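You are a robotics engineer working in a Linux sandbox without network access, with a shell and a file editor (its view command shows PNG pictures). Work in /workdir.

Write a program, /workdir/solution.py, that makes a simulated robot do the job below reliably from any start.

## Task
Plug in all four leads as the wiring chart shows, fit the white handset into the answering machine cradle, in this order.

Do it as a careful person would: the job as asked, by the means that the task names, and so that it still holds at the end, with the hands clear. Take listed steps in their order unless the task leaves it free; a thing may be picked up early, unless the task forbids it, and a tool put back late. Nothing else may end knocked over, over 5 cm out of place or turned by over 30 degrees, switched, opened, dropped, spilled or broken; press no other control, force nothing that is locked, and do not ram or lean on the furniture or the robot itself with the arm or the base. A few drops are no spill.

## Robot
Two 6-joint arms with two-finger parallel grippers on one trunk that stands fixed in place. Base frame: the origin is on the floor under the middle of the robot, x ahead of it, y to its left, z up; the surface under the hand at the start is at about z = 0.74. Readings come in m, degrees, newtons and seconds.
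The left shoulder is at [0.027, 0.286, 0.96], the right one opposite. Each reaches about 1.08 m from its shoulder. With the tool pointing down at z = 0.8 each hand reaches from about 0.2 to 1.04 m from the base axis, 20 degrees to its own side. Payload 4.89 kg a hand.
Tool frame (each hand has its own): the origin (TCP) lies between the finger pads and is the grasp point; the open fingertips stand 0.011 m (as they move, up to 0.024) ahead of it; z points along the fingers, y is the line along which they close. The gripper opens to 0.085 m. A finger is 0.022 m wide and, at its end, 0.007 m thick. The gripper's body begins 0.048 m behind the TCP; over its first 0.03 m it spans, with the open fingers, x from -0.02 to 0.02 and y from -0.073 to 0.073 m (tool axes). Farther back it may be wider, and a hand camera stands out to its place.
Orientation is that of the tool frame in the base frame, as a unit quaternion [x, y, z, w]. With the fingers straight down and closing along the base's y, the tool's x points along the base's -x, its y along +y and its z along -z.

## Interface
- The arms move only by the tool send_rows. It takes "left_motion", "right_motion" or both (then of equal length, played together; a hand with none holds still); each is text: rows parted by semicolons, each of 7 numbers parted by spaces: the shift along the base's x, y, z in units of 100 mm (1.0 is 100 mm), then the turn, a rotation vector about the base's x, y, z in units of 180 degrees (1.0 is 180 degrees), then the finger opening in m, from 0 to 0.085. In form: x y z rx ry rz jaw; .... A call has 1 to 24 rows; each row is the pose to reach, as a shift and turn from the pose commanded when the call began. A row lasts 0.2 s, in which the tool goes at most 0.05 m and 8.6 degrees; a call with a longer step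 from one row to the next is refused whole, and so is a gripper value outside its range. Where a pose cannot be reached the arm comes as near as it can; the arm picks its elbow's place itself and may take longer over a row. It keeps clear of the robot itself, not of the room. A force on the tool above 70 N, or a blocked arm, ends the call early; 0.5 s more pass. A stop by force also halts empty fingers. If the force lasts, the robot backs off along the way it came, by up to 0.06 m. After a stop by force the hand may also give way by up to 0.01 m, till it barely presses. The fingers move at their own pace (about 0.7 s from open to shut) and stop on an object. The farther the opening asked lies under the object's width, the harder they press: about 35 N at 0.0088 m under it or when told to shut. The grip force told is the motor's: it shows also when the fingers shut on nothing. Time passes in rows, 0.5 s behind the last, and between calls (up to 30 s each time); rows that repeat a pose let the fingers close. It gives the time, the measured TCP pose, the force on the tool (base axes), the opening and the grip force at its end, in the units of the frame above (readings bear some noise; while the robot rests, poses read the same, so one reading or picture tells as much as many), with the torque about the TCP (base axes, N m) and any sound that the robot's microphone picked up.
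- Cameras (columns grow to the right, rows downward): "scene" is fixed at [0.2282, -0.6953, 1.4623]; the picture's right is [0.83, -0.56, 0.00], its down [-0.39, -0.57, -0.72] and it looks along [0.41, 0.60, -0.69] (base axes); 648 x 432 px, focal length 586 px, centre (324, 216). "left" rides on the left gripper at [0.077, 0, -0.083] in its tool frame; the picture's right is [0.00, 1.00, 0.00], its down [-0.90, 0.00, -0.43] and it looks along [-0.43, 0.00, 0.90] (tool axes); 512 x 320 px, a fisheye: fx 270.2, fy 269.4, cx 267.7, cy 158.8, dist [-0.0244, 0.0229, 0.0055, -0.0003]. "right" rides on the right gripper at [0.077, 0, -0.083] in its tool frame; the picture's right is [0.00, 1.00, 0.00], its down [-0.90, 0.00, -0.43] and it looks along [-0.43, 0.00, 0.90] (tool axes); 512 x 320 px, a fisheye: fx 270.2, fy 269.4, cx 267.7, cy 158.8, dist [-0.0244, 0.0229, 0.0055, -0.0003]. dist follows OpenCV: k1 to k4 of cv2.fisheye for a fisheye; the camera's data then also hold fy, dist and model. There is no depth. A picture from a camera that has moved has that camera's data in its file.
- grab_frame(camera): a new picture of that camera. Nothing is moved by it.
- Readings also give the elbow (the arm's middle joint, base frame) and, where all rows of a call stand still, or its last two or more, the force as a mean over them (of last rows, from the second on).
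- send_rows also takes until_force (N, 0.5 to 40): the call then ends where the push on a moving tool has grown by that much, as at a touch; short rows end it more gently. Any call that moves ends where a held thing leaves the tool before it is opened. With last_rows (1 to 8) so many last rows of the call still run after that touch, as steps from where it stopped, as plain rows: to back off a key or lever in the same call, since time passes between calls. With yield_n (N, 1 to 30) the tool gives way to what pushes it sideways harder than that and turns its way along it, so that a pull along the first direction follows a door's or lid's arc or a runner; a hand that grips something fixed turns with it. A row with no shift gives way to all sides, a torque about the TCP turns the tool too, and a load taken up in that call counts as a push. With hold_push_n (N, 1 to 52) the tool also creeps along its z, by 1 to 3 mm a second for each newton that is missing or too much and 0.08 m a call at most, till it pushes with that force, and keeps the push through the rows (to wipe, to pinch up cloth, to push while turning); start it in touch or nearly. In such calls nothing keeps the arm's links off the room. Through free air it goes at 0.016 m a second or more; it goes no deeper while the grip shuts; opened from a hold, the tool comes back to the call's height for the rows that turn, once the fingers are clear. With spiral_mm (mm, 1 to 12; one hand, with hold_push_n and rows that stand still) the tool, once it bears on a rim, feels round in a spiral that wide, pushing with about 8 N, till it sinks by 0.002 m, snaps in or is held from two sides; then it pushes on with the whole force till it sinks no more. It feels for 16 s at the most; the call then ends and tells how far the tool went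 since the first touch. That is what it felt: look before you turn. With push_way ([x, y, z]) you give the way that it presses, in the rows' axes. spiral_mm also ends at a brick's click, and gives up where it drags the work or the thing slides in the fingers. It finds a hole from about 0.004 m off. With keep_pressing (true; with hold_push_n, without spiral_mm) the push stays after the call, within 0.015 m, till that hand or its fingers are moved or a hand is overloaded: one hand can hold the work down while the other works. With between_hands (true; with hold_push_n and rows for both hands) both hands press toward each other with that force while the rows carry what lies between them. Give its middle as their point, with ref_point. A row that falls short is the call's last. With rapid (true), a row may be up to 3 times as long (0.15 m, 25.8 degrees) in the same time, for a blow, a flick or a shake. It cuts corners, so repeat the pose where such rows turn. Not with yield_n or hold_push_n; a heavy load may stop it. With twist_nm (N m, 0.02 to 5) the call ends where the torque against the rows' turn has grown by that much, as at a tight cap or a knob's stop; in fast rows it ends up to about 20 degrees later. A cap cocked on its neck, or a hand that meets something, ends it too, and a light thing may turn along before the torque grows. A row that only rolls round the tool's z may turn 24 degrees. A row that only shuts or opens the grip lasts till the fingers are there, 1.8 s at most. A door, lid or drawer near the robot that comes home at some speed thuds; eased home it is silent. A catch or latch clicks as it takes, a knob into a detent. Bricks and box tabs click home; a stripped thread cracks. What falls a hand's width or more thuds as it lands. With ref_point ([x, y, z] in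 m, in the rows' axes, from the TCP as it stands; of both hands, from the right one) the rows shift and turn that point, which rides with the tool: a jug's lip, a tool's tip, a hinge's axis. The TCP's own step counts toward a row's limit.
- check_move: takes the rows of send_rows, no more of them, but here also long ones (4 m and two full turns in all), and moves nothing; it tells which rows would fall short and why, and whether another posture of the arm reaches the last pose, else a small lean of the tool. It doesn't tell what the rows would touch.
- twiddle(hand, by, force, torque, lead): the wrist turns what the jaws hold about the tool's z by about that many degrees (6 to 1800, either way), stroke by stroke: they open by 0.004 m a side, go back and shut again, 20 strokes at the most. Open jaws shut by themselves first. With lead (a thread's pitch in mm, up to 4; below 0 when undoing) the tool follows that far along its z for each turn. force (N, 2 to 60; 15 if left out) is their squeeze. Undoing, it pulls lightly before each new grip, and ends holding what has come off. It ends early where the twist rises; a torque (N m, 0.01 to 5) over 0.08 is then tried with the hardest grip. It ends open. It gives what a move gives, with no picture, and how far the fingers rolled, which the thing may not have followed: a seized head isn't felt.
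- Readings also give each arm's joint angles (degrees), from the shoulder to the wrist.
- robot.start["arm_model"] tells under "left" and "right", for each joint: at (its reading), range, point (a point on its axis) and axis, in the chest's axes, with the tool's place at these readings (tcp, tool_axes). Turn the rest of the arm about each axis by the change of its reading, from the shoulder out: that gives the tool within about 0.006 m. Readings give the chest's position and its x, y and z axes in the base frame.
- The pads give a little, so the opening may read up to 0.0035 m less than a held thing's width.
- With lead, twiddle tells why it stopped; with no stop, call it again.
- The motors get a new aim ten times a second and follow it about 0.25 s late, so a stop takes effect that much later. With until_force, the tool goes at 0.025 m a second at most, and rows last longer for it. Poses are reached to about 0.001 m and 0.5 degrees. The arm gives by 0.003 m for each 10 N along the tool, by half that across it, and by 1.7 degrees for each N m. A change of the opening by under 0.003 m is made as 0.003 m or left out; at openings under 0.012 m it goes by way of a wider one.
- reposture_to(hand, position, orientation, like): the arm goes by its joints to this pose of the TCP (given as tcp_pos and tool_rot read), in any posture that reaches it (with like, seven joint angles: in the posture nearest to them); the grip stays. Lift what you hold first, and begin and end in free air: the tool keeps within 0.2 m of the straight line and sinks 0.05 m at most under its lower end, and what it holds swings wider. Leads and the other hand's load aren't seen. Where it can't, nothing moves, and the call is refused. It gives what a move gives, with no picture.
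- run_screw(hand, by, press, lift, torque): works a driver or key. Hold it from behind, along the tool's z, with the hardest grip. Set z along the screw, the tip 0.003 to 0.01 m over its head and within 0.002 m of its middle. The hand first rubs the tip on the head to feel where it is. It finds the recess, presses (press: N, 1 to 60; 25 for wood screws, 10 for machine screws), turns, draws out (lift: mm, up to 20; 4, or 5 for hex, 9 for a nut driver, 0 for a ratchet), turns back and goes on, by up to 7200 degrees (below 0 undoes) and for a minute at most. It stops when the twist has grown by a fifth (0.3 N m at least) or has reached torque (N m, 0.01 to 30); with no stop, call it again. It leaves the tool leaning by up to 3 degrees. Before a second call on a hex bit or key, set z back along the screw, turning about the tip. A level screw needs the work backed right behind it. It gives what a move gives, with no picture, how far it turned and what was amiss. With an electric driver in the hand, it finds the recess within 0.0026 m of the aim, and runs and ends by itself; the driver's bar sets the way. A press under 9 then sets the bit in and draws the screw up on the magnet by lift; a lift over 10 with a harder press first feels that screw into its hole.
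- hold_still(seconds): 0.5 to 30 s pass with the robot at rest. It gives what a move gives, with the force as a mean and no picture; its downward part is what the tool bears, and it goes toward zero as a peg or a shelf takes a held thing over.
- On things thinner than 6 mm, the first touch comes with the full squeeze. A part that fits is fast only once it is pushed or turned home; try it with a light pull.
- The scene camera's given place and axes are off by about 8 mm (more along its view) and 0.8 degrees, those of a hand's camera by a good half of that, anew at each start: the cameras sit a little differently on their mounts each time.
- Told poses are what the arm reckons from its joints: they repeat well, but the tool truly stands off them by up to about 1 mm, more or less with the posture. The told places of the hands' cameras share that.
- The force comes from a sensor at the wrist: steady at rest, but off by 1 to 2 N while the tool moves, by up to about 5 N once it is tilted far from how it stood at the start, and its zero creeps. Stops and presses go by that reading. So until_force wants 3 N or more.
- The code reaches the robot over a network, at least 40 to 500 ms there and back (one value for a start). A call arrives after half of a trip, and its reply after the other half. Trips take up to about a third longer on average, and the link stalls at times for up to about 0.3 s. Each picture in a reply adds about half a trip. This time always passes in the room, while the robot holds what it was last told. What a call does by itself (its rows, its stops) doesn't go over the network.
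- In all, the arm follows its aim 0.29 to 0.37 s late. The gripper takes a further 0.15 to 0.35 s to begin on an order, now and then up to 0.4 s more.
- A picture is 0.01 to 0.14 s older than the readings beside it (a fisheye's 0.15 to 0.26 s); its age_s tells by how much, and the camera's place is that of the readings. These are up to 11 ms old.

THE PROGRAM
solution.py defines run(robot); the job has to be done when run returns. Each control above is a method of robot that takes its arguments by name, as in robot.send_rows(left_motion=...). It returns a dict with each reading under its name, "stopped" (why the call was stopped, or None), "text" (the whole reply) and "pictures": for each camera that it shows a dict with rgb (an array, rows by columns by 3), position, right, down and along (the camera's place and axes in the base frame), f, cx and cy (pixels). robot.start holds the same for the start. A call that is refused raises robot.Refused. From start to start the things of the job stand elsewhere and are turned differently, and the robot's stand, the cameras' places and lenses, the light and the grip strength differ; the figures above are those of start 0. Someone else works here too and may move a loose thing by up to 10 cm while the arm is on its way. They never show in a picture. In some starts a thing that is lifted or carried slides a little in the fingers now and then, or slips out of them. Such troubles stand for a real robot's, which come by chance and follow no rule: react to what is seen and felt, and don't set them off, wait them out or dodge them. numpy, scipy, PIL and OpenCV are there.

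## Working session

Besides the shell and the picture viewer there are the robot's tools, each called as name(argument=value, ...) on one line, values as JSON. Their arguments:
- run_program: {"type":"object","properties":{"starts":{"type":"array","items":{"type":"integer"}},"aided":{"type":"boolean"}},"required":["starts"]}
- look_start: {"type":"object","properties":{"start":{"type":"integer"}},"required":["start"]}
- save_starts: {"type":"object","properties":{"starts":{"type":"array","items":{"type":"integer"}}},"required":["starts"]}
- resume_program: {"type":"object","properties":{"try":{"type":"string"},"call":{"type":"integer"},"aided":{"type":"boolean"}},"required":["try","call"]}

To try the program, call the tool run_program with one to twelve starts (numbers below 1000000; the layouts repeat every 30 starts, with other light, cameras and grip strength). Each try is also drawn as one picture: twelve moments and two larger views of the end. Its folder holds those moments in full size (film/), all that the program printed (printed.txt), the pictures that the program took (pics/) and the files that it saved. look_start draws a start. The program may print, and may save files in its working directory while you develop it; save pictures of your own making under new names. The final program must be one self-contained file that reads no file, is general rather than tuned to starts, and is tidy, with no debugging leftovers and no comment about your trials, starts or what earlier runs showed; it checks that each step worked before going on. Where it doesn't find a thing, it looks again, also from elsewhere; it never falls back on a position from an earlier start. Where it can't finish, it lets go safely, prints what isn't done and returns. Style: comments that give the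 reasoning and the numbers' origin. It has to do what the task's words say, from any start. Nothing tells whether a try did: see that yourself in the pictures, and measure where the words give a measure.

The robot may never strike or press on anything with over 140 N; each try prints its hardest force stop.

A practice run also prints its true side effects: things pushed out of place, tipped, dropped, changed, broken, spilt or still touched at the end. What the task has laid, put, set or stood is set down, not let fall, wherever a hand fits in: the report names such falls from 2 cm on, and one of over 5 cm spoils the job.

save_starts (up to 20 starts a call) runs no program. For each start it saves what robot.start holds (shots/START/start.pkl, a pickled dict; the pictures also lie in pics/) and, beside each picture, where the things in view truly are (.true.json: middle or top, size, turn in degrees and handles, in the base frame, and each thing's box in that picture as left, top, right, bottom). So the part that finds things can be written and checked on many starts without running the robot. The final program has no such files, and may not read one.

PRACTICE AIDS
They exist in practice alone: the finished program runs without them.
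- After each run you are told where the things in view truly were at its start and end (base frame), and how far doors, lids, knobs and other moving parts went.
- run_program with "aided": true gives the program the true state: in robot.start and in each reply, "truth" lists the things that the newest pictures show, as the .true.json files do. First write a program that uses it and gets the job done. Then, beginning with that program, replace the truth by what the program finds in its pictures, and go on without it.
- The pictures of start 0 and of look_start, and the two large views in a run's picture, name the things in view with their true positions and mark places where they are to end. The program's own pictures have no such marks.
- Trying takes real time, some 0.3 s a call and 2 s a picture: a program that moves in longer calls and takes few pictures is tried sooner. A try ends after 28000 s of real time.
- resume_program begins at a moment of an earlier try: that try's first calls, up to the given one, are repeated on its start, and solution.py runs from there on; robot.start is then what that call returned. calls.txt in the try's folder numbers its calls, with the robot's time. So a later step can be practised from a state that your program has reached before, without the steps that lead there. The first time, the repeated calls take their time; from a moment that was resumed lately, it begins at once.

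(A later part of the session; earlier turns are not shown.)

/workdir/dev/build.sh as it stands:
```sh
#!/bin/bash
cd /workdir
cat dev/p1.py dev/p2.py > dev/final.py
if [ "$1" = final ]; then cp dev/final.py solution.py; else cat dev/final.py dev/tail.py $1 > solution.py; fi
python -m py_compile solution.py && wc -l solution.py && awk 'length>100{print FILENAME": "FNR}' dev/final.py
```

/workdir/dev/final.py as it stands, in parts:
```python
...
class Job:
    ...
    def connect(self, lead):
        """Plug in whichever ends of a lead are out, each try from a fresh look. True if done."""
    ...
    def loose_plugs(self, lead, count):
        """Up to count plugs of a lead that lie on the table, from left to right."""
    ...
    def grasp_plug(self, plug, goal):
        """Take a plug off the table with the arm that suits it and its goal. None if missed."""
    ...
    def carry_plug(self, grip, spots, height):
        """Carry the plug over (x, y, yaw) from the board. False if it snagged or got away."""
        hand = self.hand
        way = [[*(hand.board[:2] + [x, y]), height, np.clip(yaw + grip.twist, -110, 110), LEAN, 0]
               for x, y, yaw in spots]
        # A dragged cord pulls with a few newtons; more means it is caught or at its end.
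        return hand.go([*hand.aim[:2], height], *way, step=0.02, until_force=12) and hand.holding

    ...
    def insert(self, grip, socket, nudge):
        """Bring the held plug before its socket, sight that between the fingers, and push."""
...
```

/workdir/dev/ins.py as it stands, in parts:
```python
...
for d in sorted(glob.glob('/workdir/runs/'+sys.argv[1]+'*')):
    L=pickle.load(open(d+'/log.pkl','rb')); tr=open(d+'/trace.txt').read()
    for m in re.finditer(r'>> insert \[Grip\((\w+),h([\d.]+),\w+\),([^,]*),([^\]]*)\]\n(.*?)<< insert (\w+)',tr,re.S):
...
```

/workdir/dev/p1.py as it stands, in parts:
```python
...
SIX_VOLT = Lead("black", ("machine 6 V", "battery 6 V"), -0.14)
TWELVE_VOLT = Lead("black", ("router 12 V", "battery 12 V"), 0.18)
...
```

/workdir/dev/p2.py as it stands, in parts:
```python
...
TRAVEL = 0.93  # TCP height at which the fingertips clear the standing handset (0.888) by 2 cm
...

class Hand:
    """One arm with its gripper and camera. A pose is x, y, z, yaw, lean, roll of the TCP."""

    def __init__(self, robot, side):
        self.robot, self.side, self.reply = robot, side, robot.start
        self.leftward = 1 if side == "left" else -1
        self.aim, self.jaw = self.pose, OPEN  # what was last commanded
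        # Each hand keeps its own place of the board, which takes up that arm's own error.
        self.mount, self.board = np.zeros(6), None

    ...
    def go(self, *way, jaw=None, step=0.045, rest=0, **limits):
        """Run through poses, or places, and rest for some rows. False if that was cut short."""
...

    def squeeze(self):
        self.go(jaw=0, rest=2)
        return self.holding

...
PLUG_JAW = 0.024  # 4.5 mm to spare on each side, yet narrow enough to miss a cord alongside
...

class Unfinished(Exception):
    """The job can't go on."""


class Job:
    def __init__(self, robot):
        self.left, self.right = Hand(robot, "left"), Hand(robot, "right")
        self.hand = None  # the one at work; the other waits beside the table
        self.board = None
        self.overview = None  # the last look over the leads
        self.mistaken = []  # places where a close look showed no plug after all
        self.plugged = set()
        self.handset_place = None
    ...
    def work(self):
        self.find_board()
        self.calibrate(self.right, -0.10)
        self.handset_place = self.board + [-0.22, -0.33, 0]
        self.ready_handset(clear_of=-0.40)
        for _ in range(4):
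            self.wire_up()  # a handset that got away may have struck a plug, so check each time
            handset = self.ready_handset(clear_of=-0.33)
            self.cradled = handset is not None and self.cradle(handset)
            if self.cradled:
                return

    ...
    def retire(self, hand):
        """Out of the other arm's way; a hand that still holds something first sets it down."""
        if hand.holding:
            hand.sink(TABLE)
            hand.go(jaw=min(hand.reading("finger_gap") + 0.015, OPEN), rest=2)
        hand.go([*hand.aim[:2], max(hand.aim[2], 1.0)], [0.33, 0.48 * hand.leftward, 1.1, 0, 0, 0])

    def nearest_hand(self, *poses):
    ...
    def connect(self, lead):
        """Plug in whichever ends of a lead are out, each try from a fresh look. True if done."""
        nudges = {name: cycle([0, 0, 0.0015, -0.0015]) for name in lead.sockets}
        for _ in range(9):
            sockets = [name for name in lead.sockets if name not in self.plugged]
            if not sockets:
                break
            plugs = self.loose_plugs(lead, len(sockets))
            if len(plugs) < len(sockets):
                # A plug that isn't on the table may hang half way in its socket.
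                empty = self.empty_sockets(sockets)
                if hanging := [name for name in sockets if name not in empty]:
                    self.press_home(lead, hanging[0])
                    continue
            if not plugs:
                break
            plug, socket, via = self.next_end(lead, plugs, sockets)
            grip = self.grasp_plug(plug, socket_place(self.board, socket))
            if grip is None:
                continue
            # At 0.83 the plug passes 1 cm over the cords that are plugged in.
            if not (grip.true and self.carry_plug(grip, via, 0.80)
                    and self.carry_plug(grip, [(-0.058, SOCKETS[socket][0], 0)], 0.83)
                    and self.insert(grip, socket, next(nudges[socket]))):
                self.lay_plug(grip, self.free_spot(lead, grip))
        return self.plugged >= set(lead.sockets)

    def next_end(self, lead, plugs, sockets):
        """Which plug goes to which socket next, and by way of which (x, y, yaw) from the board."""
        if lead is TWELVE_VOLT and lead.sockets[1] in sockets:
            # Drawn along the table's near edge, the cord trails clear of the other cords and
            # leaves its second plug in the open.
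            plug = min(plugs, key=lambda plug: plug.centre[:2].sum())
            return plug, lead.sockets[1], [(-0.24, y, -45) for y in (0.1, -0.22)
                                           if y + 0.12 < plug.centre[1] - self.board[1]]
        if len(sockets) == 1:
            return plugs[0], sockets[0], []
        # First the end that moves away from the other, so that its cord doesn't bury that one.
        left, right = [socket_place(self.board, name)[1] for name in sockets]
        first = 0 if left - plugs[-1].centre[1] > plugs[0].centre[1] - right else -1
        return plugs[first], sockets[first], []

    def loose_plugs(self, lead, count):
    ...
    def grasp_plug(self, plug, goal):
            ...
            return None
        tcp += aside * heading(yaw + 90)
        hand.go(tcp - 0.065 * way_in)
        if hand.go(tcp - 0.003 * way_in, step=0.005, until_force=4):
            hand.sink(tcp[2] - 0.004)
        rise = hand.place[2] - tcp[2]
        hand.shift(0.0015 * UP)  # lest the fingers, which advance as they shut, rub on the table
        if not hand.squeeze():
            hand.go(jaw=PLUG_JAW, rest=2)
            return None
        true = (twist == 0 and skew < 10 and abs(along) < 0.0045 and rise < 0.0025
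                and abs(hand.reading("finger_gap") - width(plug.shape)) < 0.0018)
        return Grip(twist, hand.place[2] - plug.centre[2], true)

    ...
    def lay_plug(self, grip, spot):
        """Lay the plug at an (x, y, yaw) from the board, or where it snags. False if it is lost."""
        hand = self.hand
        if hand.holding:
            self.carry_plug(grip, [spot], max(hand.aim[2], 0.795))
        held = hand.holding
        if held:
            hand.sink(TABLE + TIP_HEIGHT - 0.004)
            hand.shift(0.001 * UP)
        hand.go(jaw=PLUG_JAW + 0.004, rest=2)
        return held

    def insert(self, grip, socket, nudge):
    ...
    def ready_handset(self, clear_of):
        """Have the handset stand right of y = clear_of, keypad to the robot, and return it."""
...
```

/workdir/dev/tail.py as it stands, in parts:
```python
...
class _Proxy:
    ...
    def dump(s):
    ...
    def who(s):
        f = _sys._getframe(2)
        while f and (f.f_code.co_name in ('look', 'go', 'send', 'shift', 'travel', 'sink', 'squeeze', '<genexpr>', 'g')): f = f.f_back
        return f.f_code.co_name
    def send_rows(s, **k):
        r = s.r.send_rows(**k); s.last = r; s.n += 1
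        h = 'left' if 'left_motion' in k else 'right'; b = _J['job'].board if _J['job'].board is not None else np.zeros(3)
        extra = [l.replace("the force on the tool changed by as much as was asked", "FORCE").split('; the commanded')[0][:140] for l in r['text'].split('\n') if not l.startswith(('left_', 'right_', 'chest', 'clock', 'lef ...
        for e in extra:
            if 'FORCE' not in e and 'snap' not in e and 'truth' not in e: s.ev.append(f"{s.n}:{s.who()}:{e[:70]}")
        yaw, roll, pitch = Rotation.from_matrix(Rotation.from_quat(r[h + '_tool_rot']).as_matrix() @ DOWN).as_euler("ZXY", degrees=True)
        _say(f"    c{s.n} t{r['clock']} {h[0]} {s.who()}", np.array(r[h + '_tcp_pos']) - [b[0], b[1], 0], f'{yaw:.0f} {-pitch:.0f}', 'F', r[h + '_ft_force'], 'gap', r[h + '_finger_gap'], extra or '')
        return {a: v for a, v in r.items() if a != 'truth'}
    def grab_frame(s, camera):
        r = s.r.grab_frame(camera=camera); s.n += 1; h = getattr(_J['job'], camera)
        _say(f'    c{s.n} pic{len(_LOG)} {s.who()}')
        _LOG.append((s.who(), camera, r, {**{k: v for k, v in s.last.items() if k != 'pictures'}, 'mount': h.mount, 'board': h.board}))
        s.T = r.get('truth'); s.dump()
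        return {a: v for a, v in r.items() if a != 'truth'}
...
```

View /workdir/view/a.png

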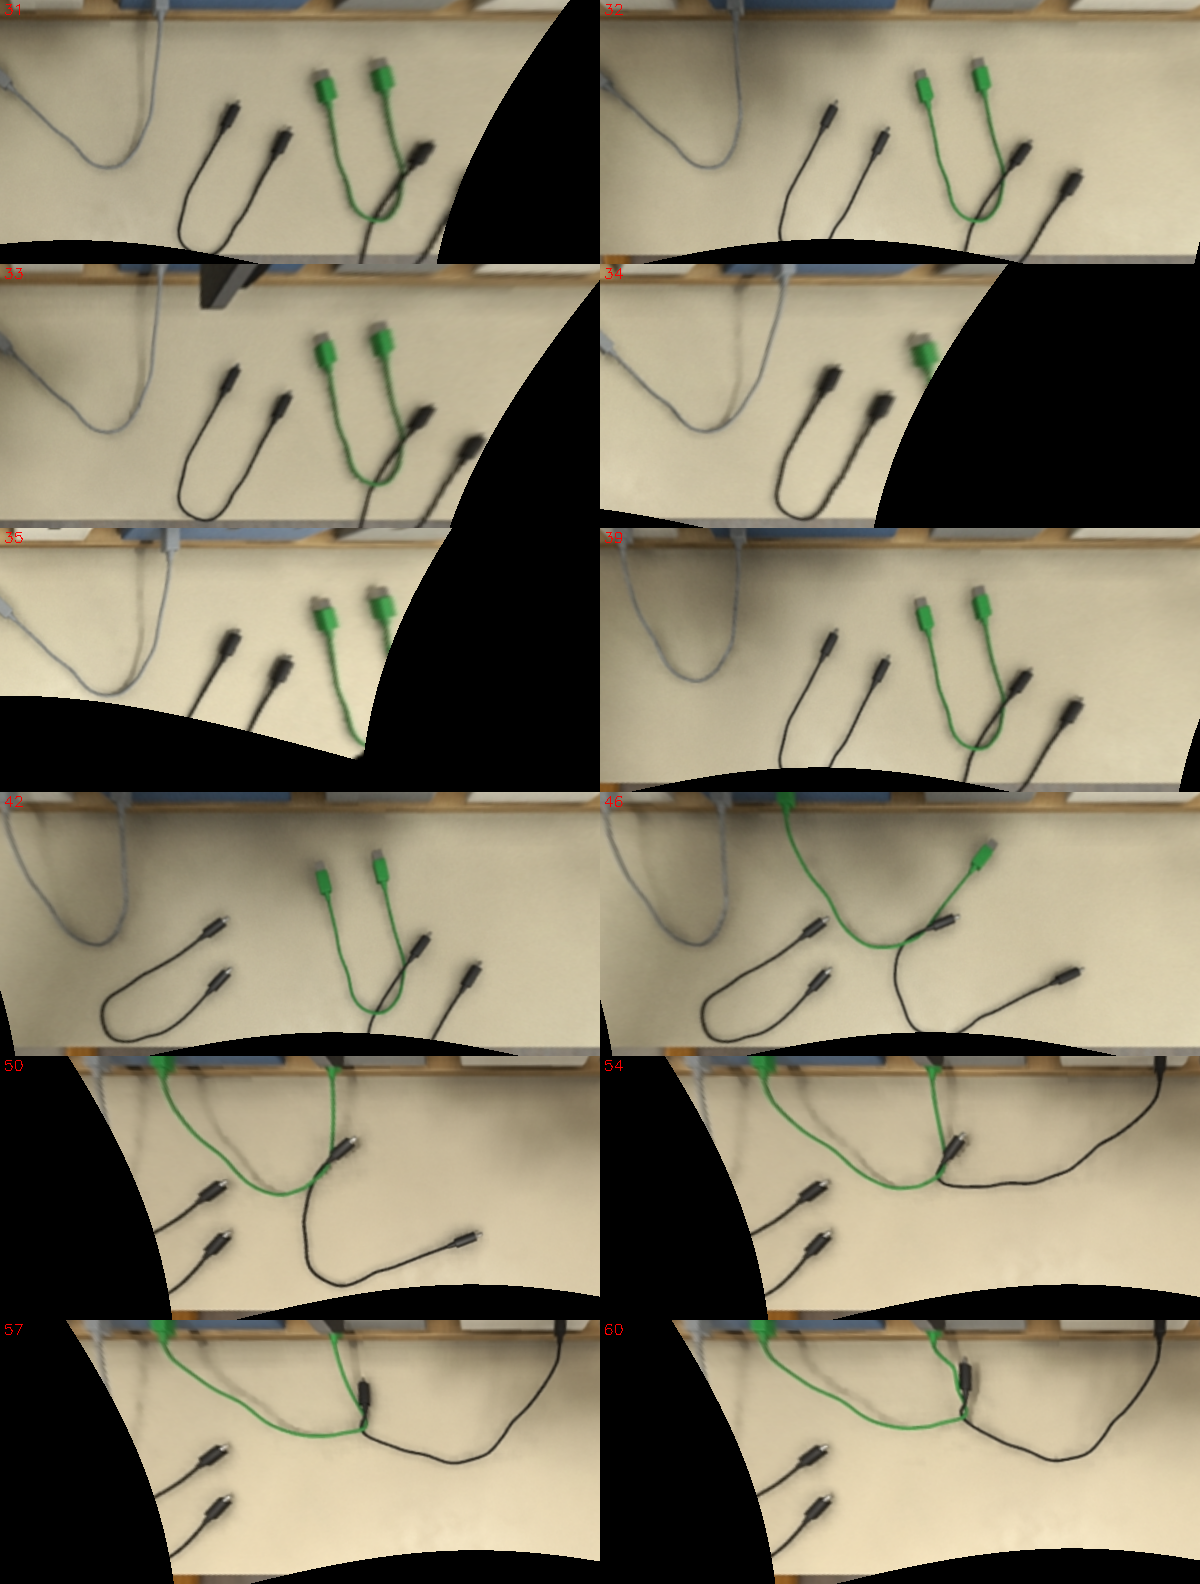

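```bash
cd /workdir && sed -n '170,176p' runs/013_start88/calls.txt | cut -c1-150; cat > dev/hook_base.py <<'EOF'

def _restore(robot, lb, rb, lm, rm, plugged, hand='right', hs=(-0.12, -0.46)):
    job = Job(robot)
    job.left.board, job.right.board, job.left.mount, job.right.mount = map(np.array, (lb, rb, lm, rm))
    job.board = job.right.board; job.plugged = set(plugged); job.hand = getattr(job, hand)
    job.handset_place = job.board + [*hs, 0]; robot.b = job.board + [0.001, 0, 0]
    return job
def _scene(robot, name=None):
    r = robot.r.grab_frame(camera='scene'); robot.T = r.get('truth'); robot.dump()
    if name: cv2.imwrite(name + '.png', r['pictures']['scene']['rgb'][:, :, ::-1])
EOF
cat > dev/hook_a.py <<'EOF'
def _run(robot):
    job = _restore(robot, [0.7963,0.0543,0.7411],[0.7957,0.0551,0.7399],[0.0011,-0.0036,0.0011,-0.0037,0.008,-0.0026],[0.0004,0.0084,0.0086,-0.0059,-0.0059,-0.0013], ['LINE','DSL','PHONE','TEL'])
    plugs = job.loose_plugs(SIX_VOLT, 2)
    grip = job.grasp_plug(plugs[-1], job.board + [-0.1, -0.3, 0])
    for y in (-0.2, -0.26, -0.30, -0.33, -0.36, -0.39, -0.42):
        ok = job.carry_plug(grip, [(-0.26, y, -70)], 0.79); _scene(robot, f'y{-y}')
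        if not ok: break
    job.carry_plug(grip, [(-0.2, -0.3, -20)], 0.80)
    job.carry_plug(grip, [(-0.058, -0.235, 0)], 0.83) and job.insert(grip, 'battery 6 V', 0)
    job.connect(SIX_VOLT)
    job.loose_plugs(TWELVE_VOLT, 2)
EOF
cat dev/hook_base.py dev/hook_a.py > /tmp/h.py; dev/build.sh /tmp/h.py
```

```text
170 288.3 s send_rows
171 292.7 s send_rows
172 296.5 s send_rows
173 296.6 s grab_frame
174 301.4 s send_rows
175 301.6 s grab_frame
176 303.4 s send_rows
1173 solution.py
```

resume_program(try="013_start88", call=172, aided=true)

```text
start 88: the program ran to its end; ended at 411 s after 59 calls; force stops 0; side effects: none; picture: runs/014_start88/film.png
truly, at the start (base frame, m): grey lead middle [0.601, 0.52, 0.743]; grey plug middle [0.711, 0.514, 0.746], turned -112.0 degrees; grey plug middle [0.684, 0.447, 0.746], turned -112.0 degrees; green lead middle [0.609, 0.042, 0.744]; green plug middle [0.703, 0.102, 0.746], turned -75.0 degrees; green plug middle [0.717, 0.031, 0.746], turned -77.0 degrees; black lead middle [0.561, 0.234, 0.743]; black plug middle [0.669, 0.22, 0.746], turned -117.0 degrees; black plug middle [0.637, 0.156, 0.746], turned -117.0 degrees; black lead middle [0.516, 0.004, 0.742]; black plug middle [0.622, -0.018, 0.747], turned -126.0 degrees; black plug middle [0.585, -0.081, 0.746], turned -122.0 degrees; white handset middle [0.752, -0.192, 0.814], turned -112.0 degrees; answering machine cradle top [0.836, 0.056, 0.824], turned -90.0 degrees
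truly, at the end (base frame, m): grey lead middle [0.685, 0.383, 0.766]; grey plug middle [0.784, 0.446, 0.788], turned -90.0 degrees; grey plug middle [0.784, 0.321, 0.788], turned -90.0 degrees; green lead middle [0.692, 0.154, 0.766]; green plug middle [0.784, 0.25, 0.788], turned -89.0 degrees; green plug middle [0.784, 0.067, 0.788], turned -90.0 degrees; black lead middle [0.556, 0.317, 0.743]; black plug middle [0.645, 0.237, 0.746], turned -143.0 degrees; black plug middle [0.58, 0.231, 0.746], turned -133.0 degrees; black lead middle [0.692, -0.092, 0.766]; black plug middle [0.782, 0.004, 0.788], turned -90.0 degrees; black plug middle [0.782, -0.179, 0.788], turned -90.0 degrees; white handset middle [0.675, -0.404, 0.814], turned -90.0 degrees; answering machine cradle top [0.836, 0.056, 0.824], turned -90.0 degrees
real 149 cpu 3 sim 411.1 pics 9 {'grasp_plug': 2, 'insert': 2, 'lay_plug': 0, 'park': 0, 'cradle': 0} []
```

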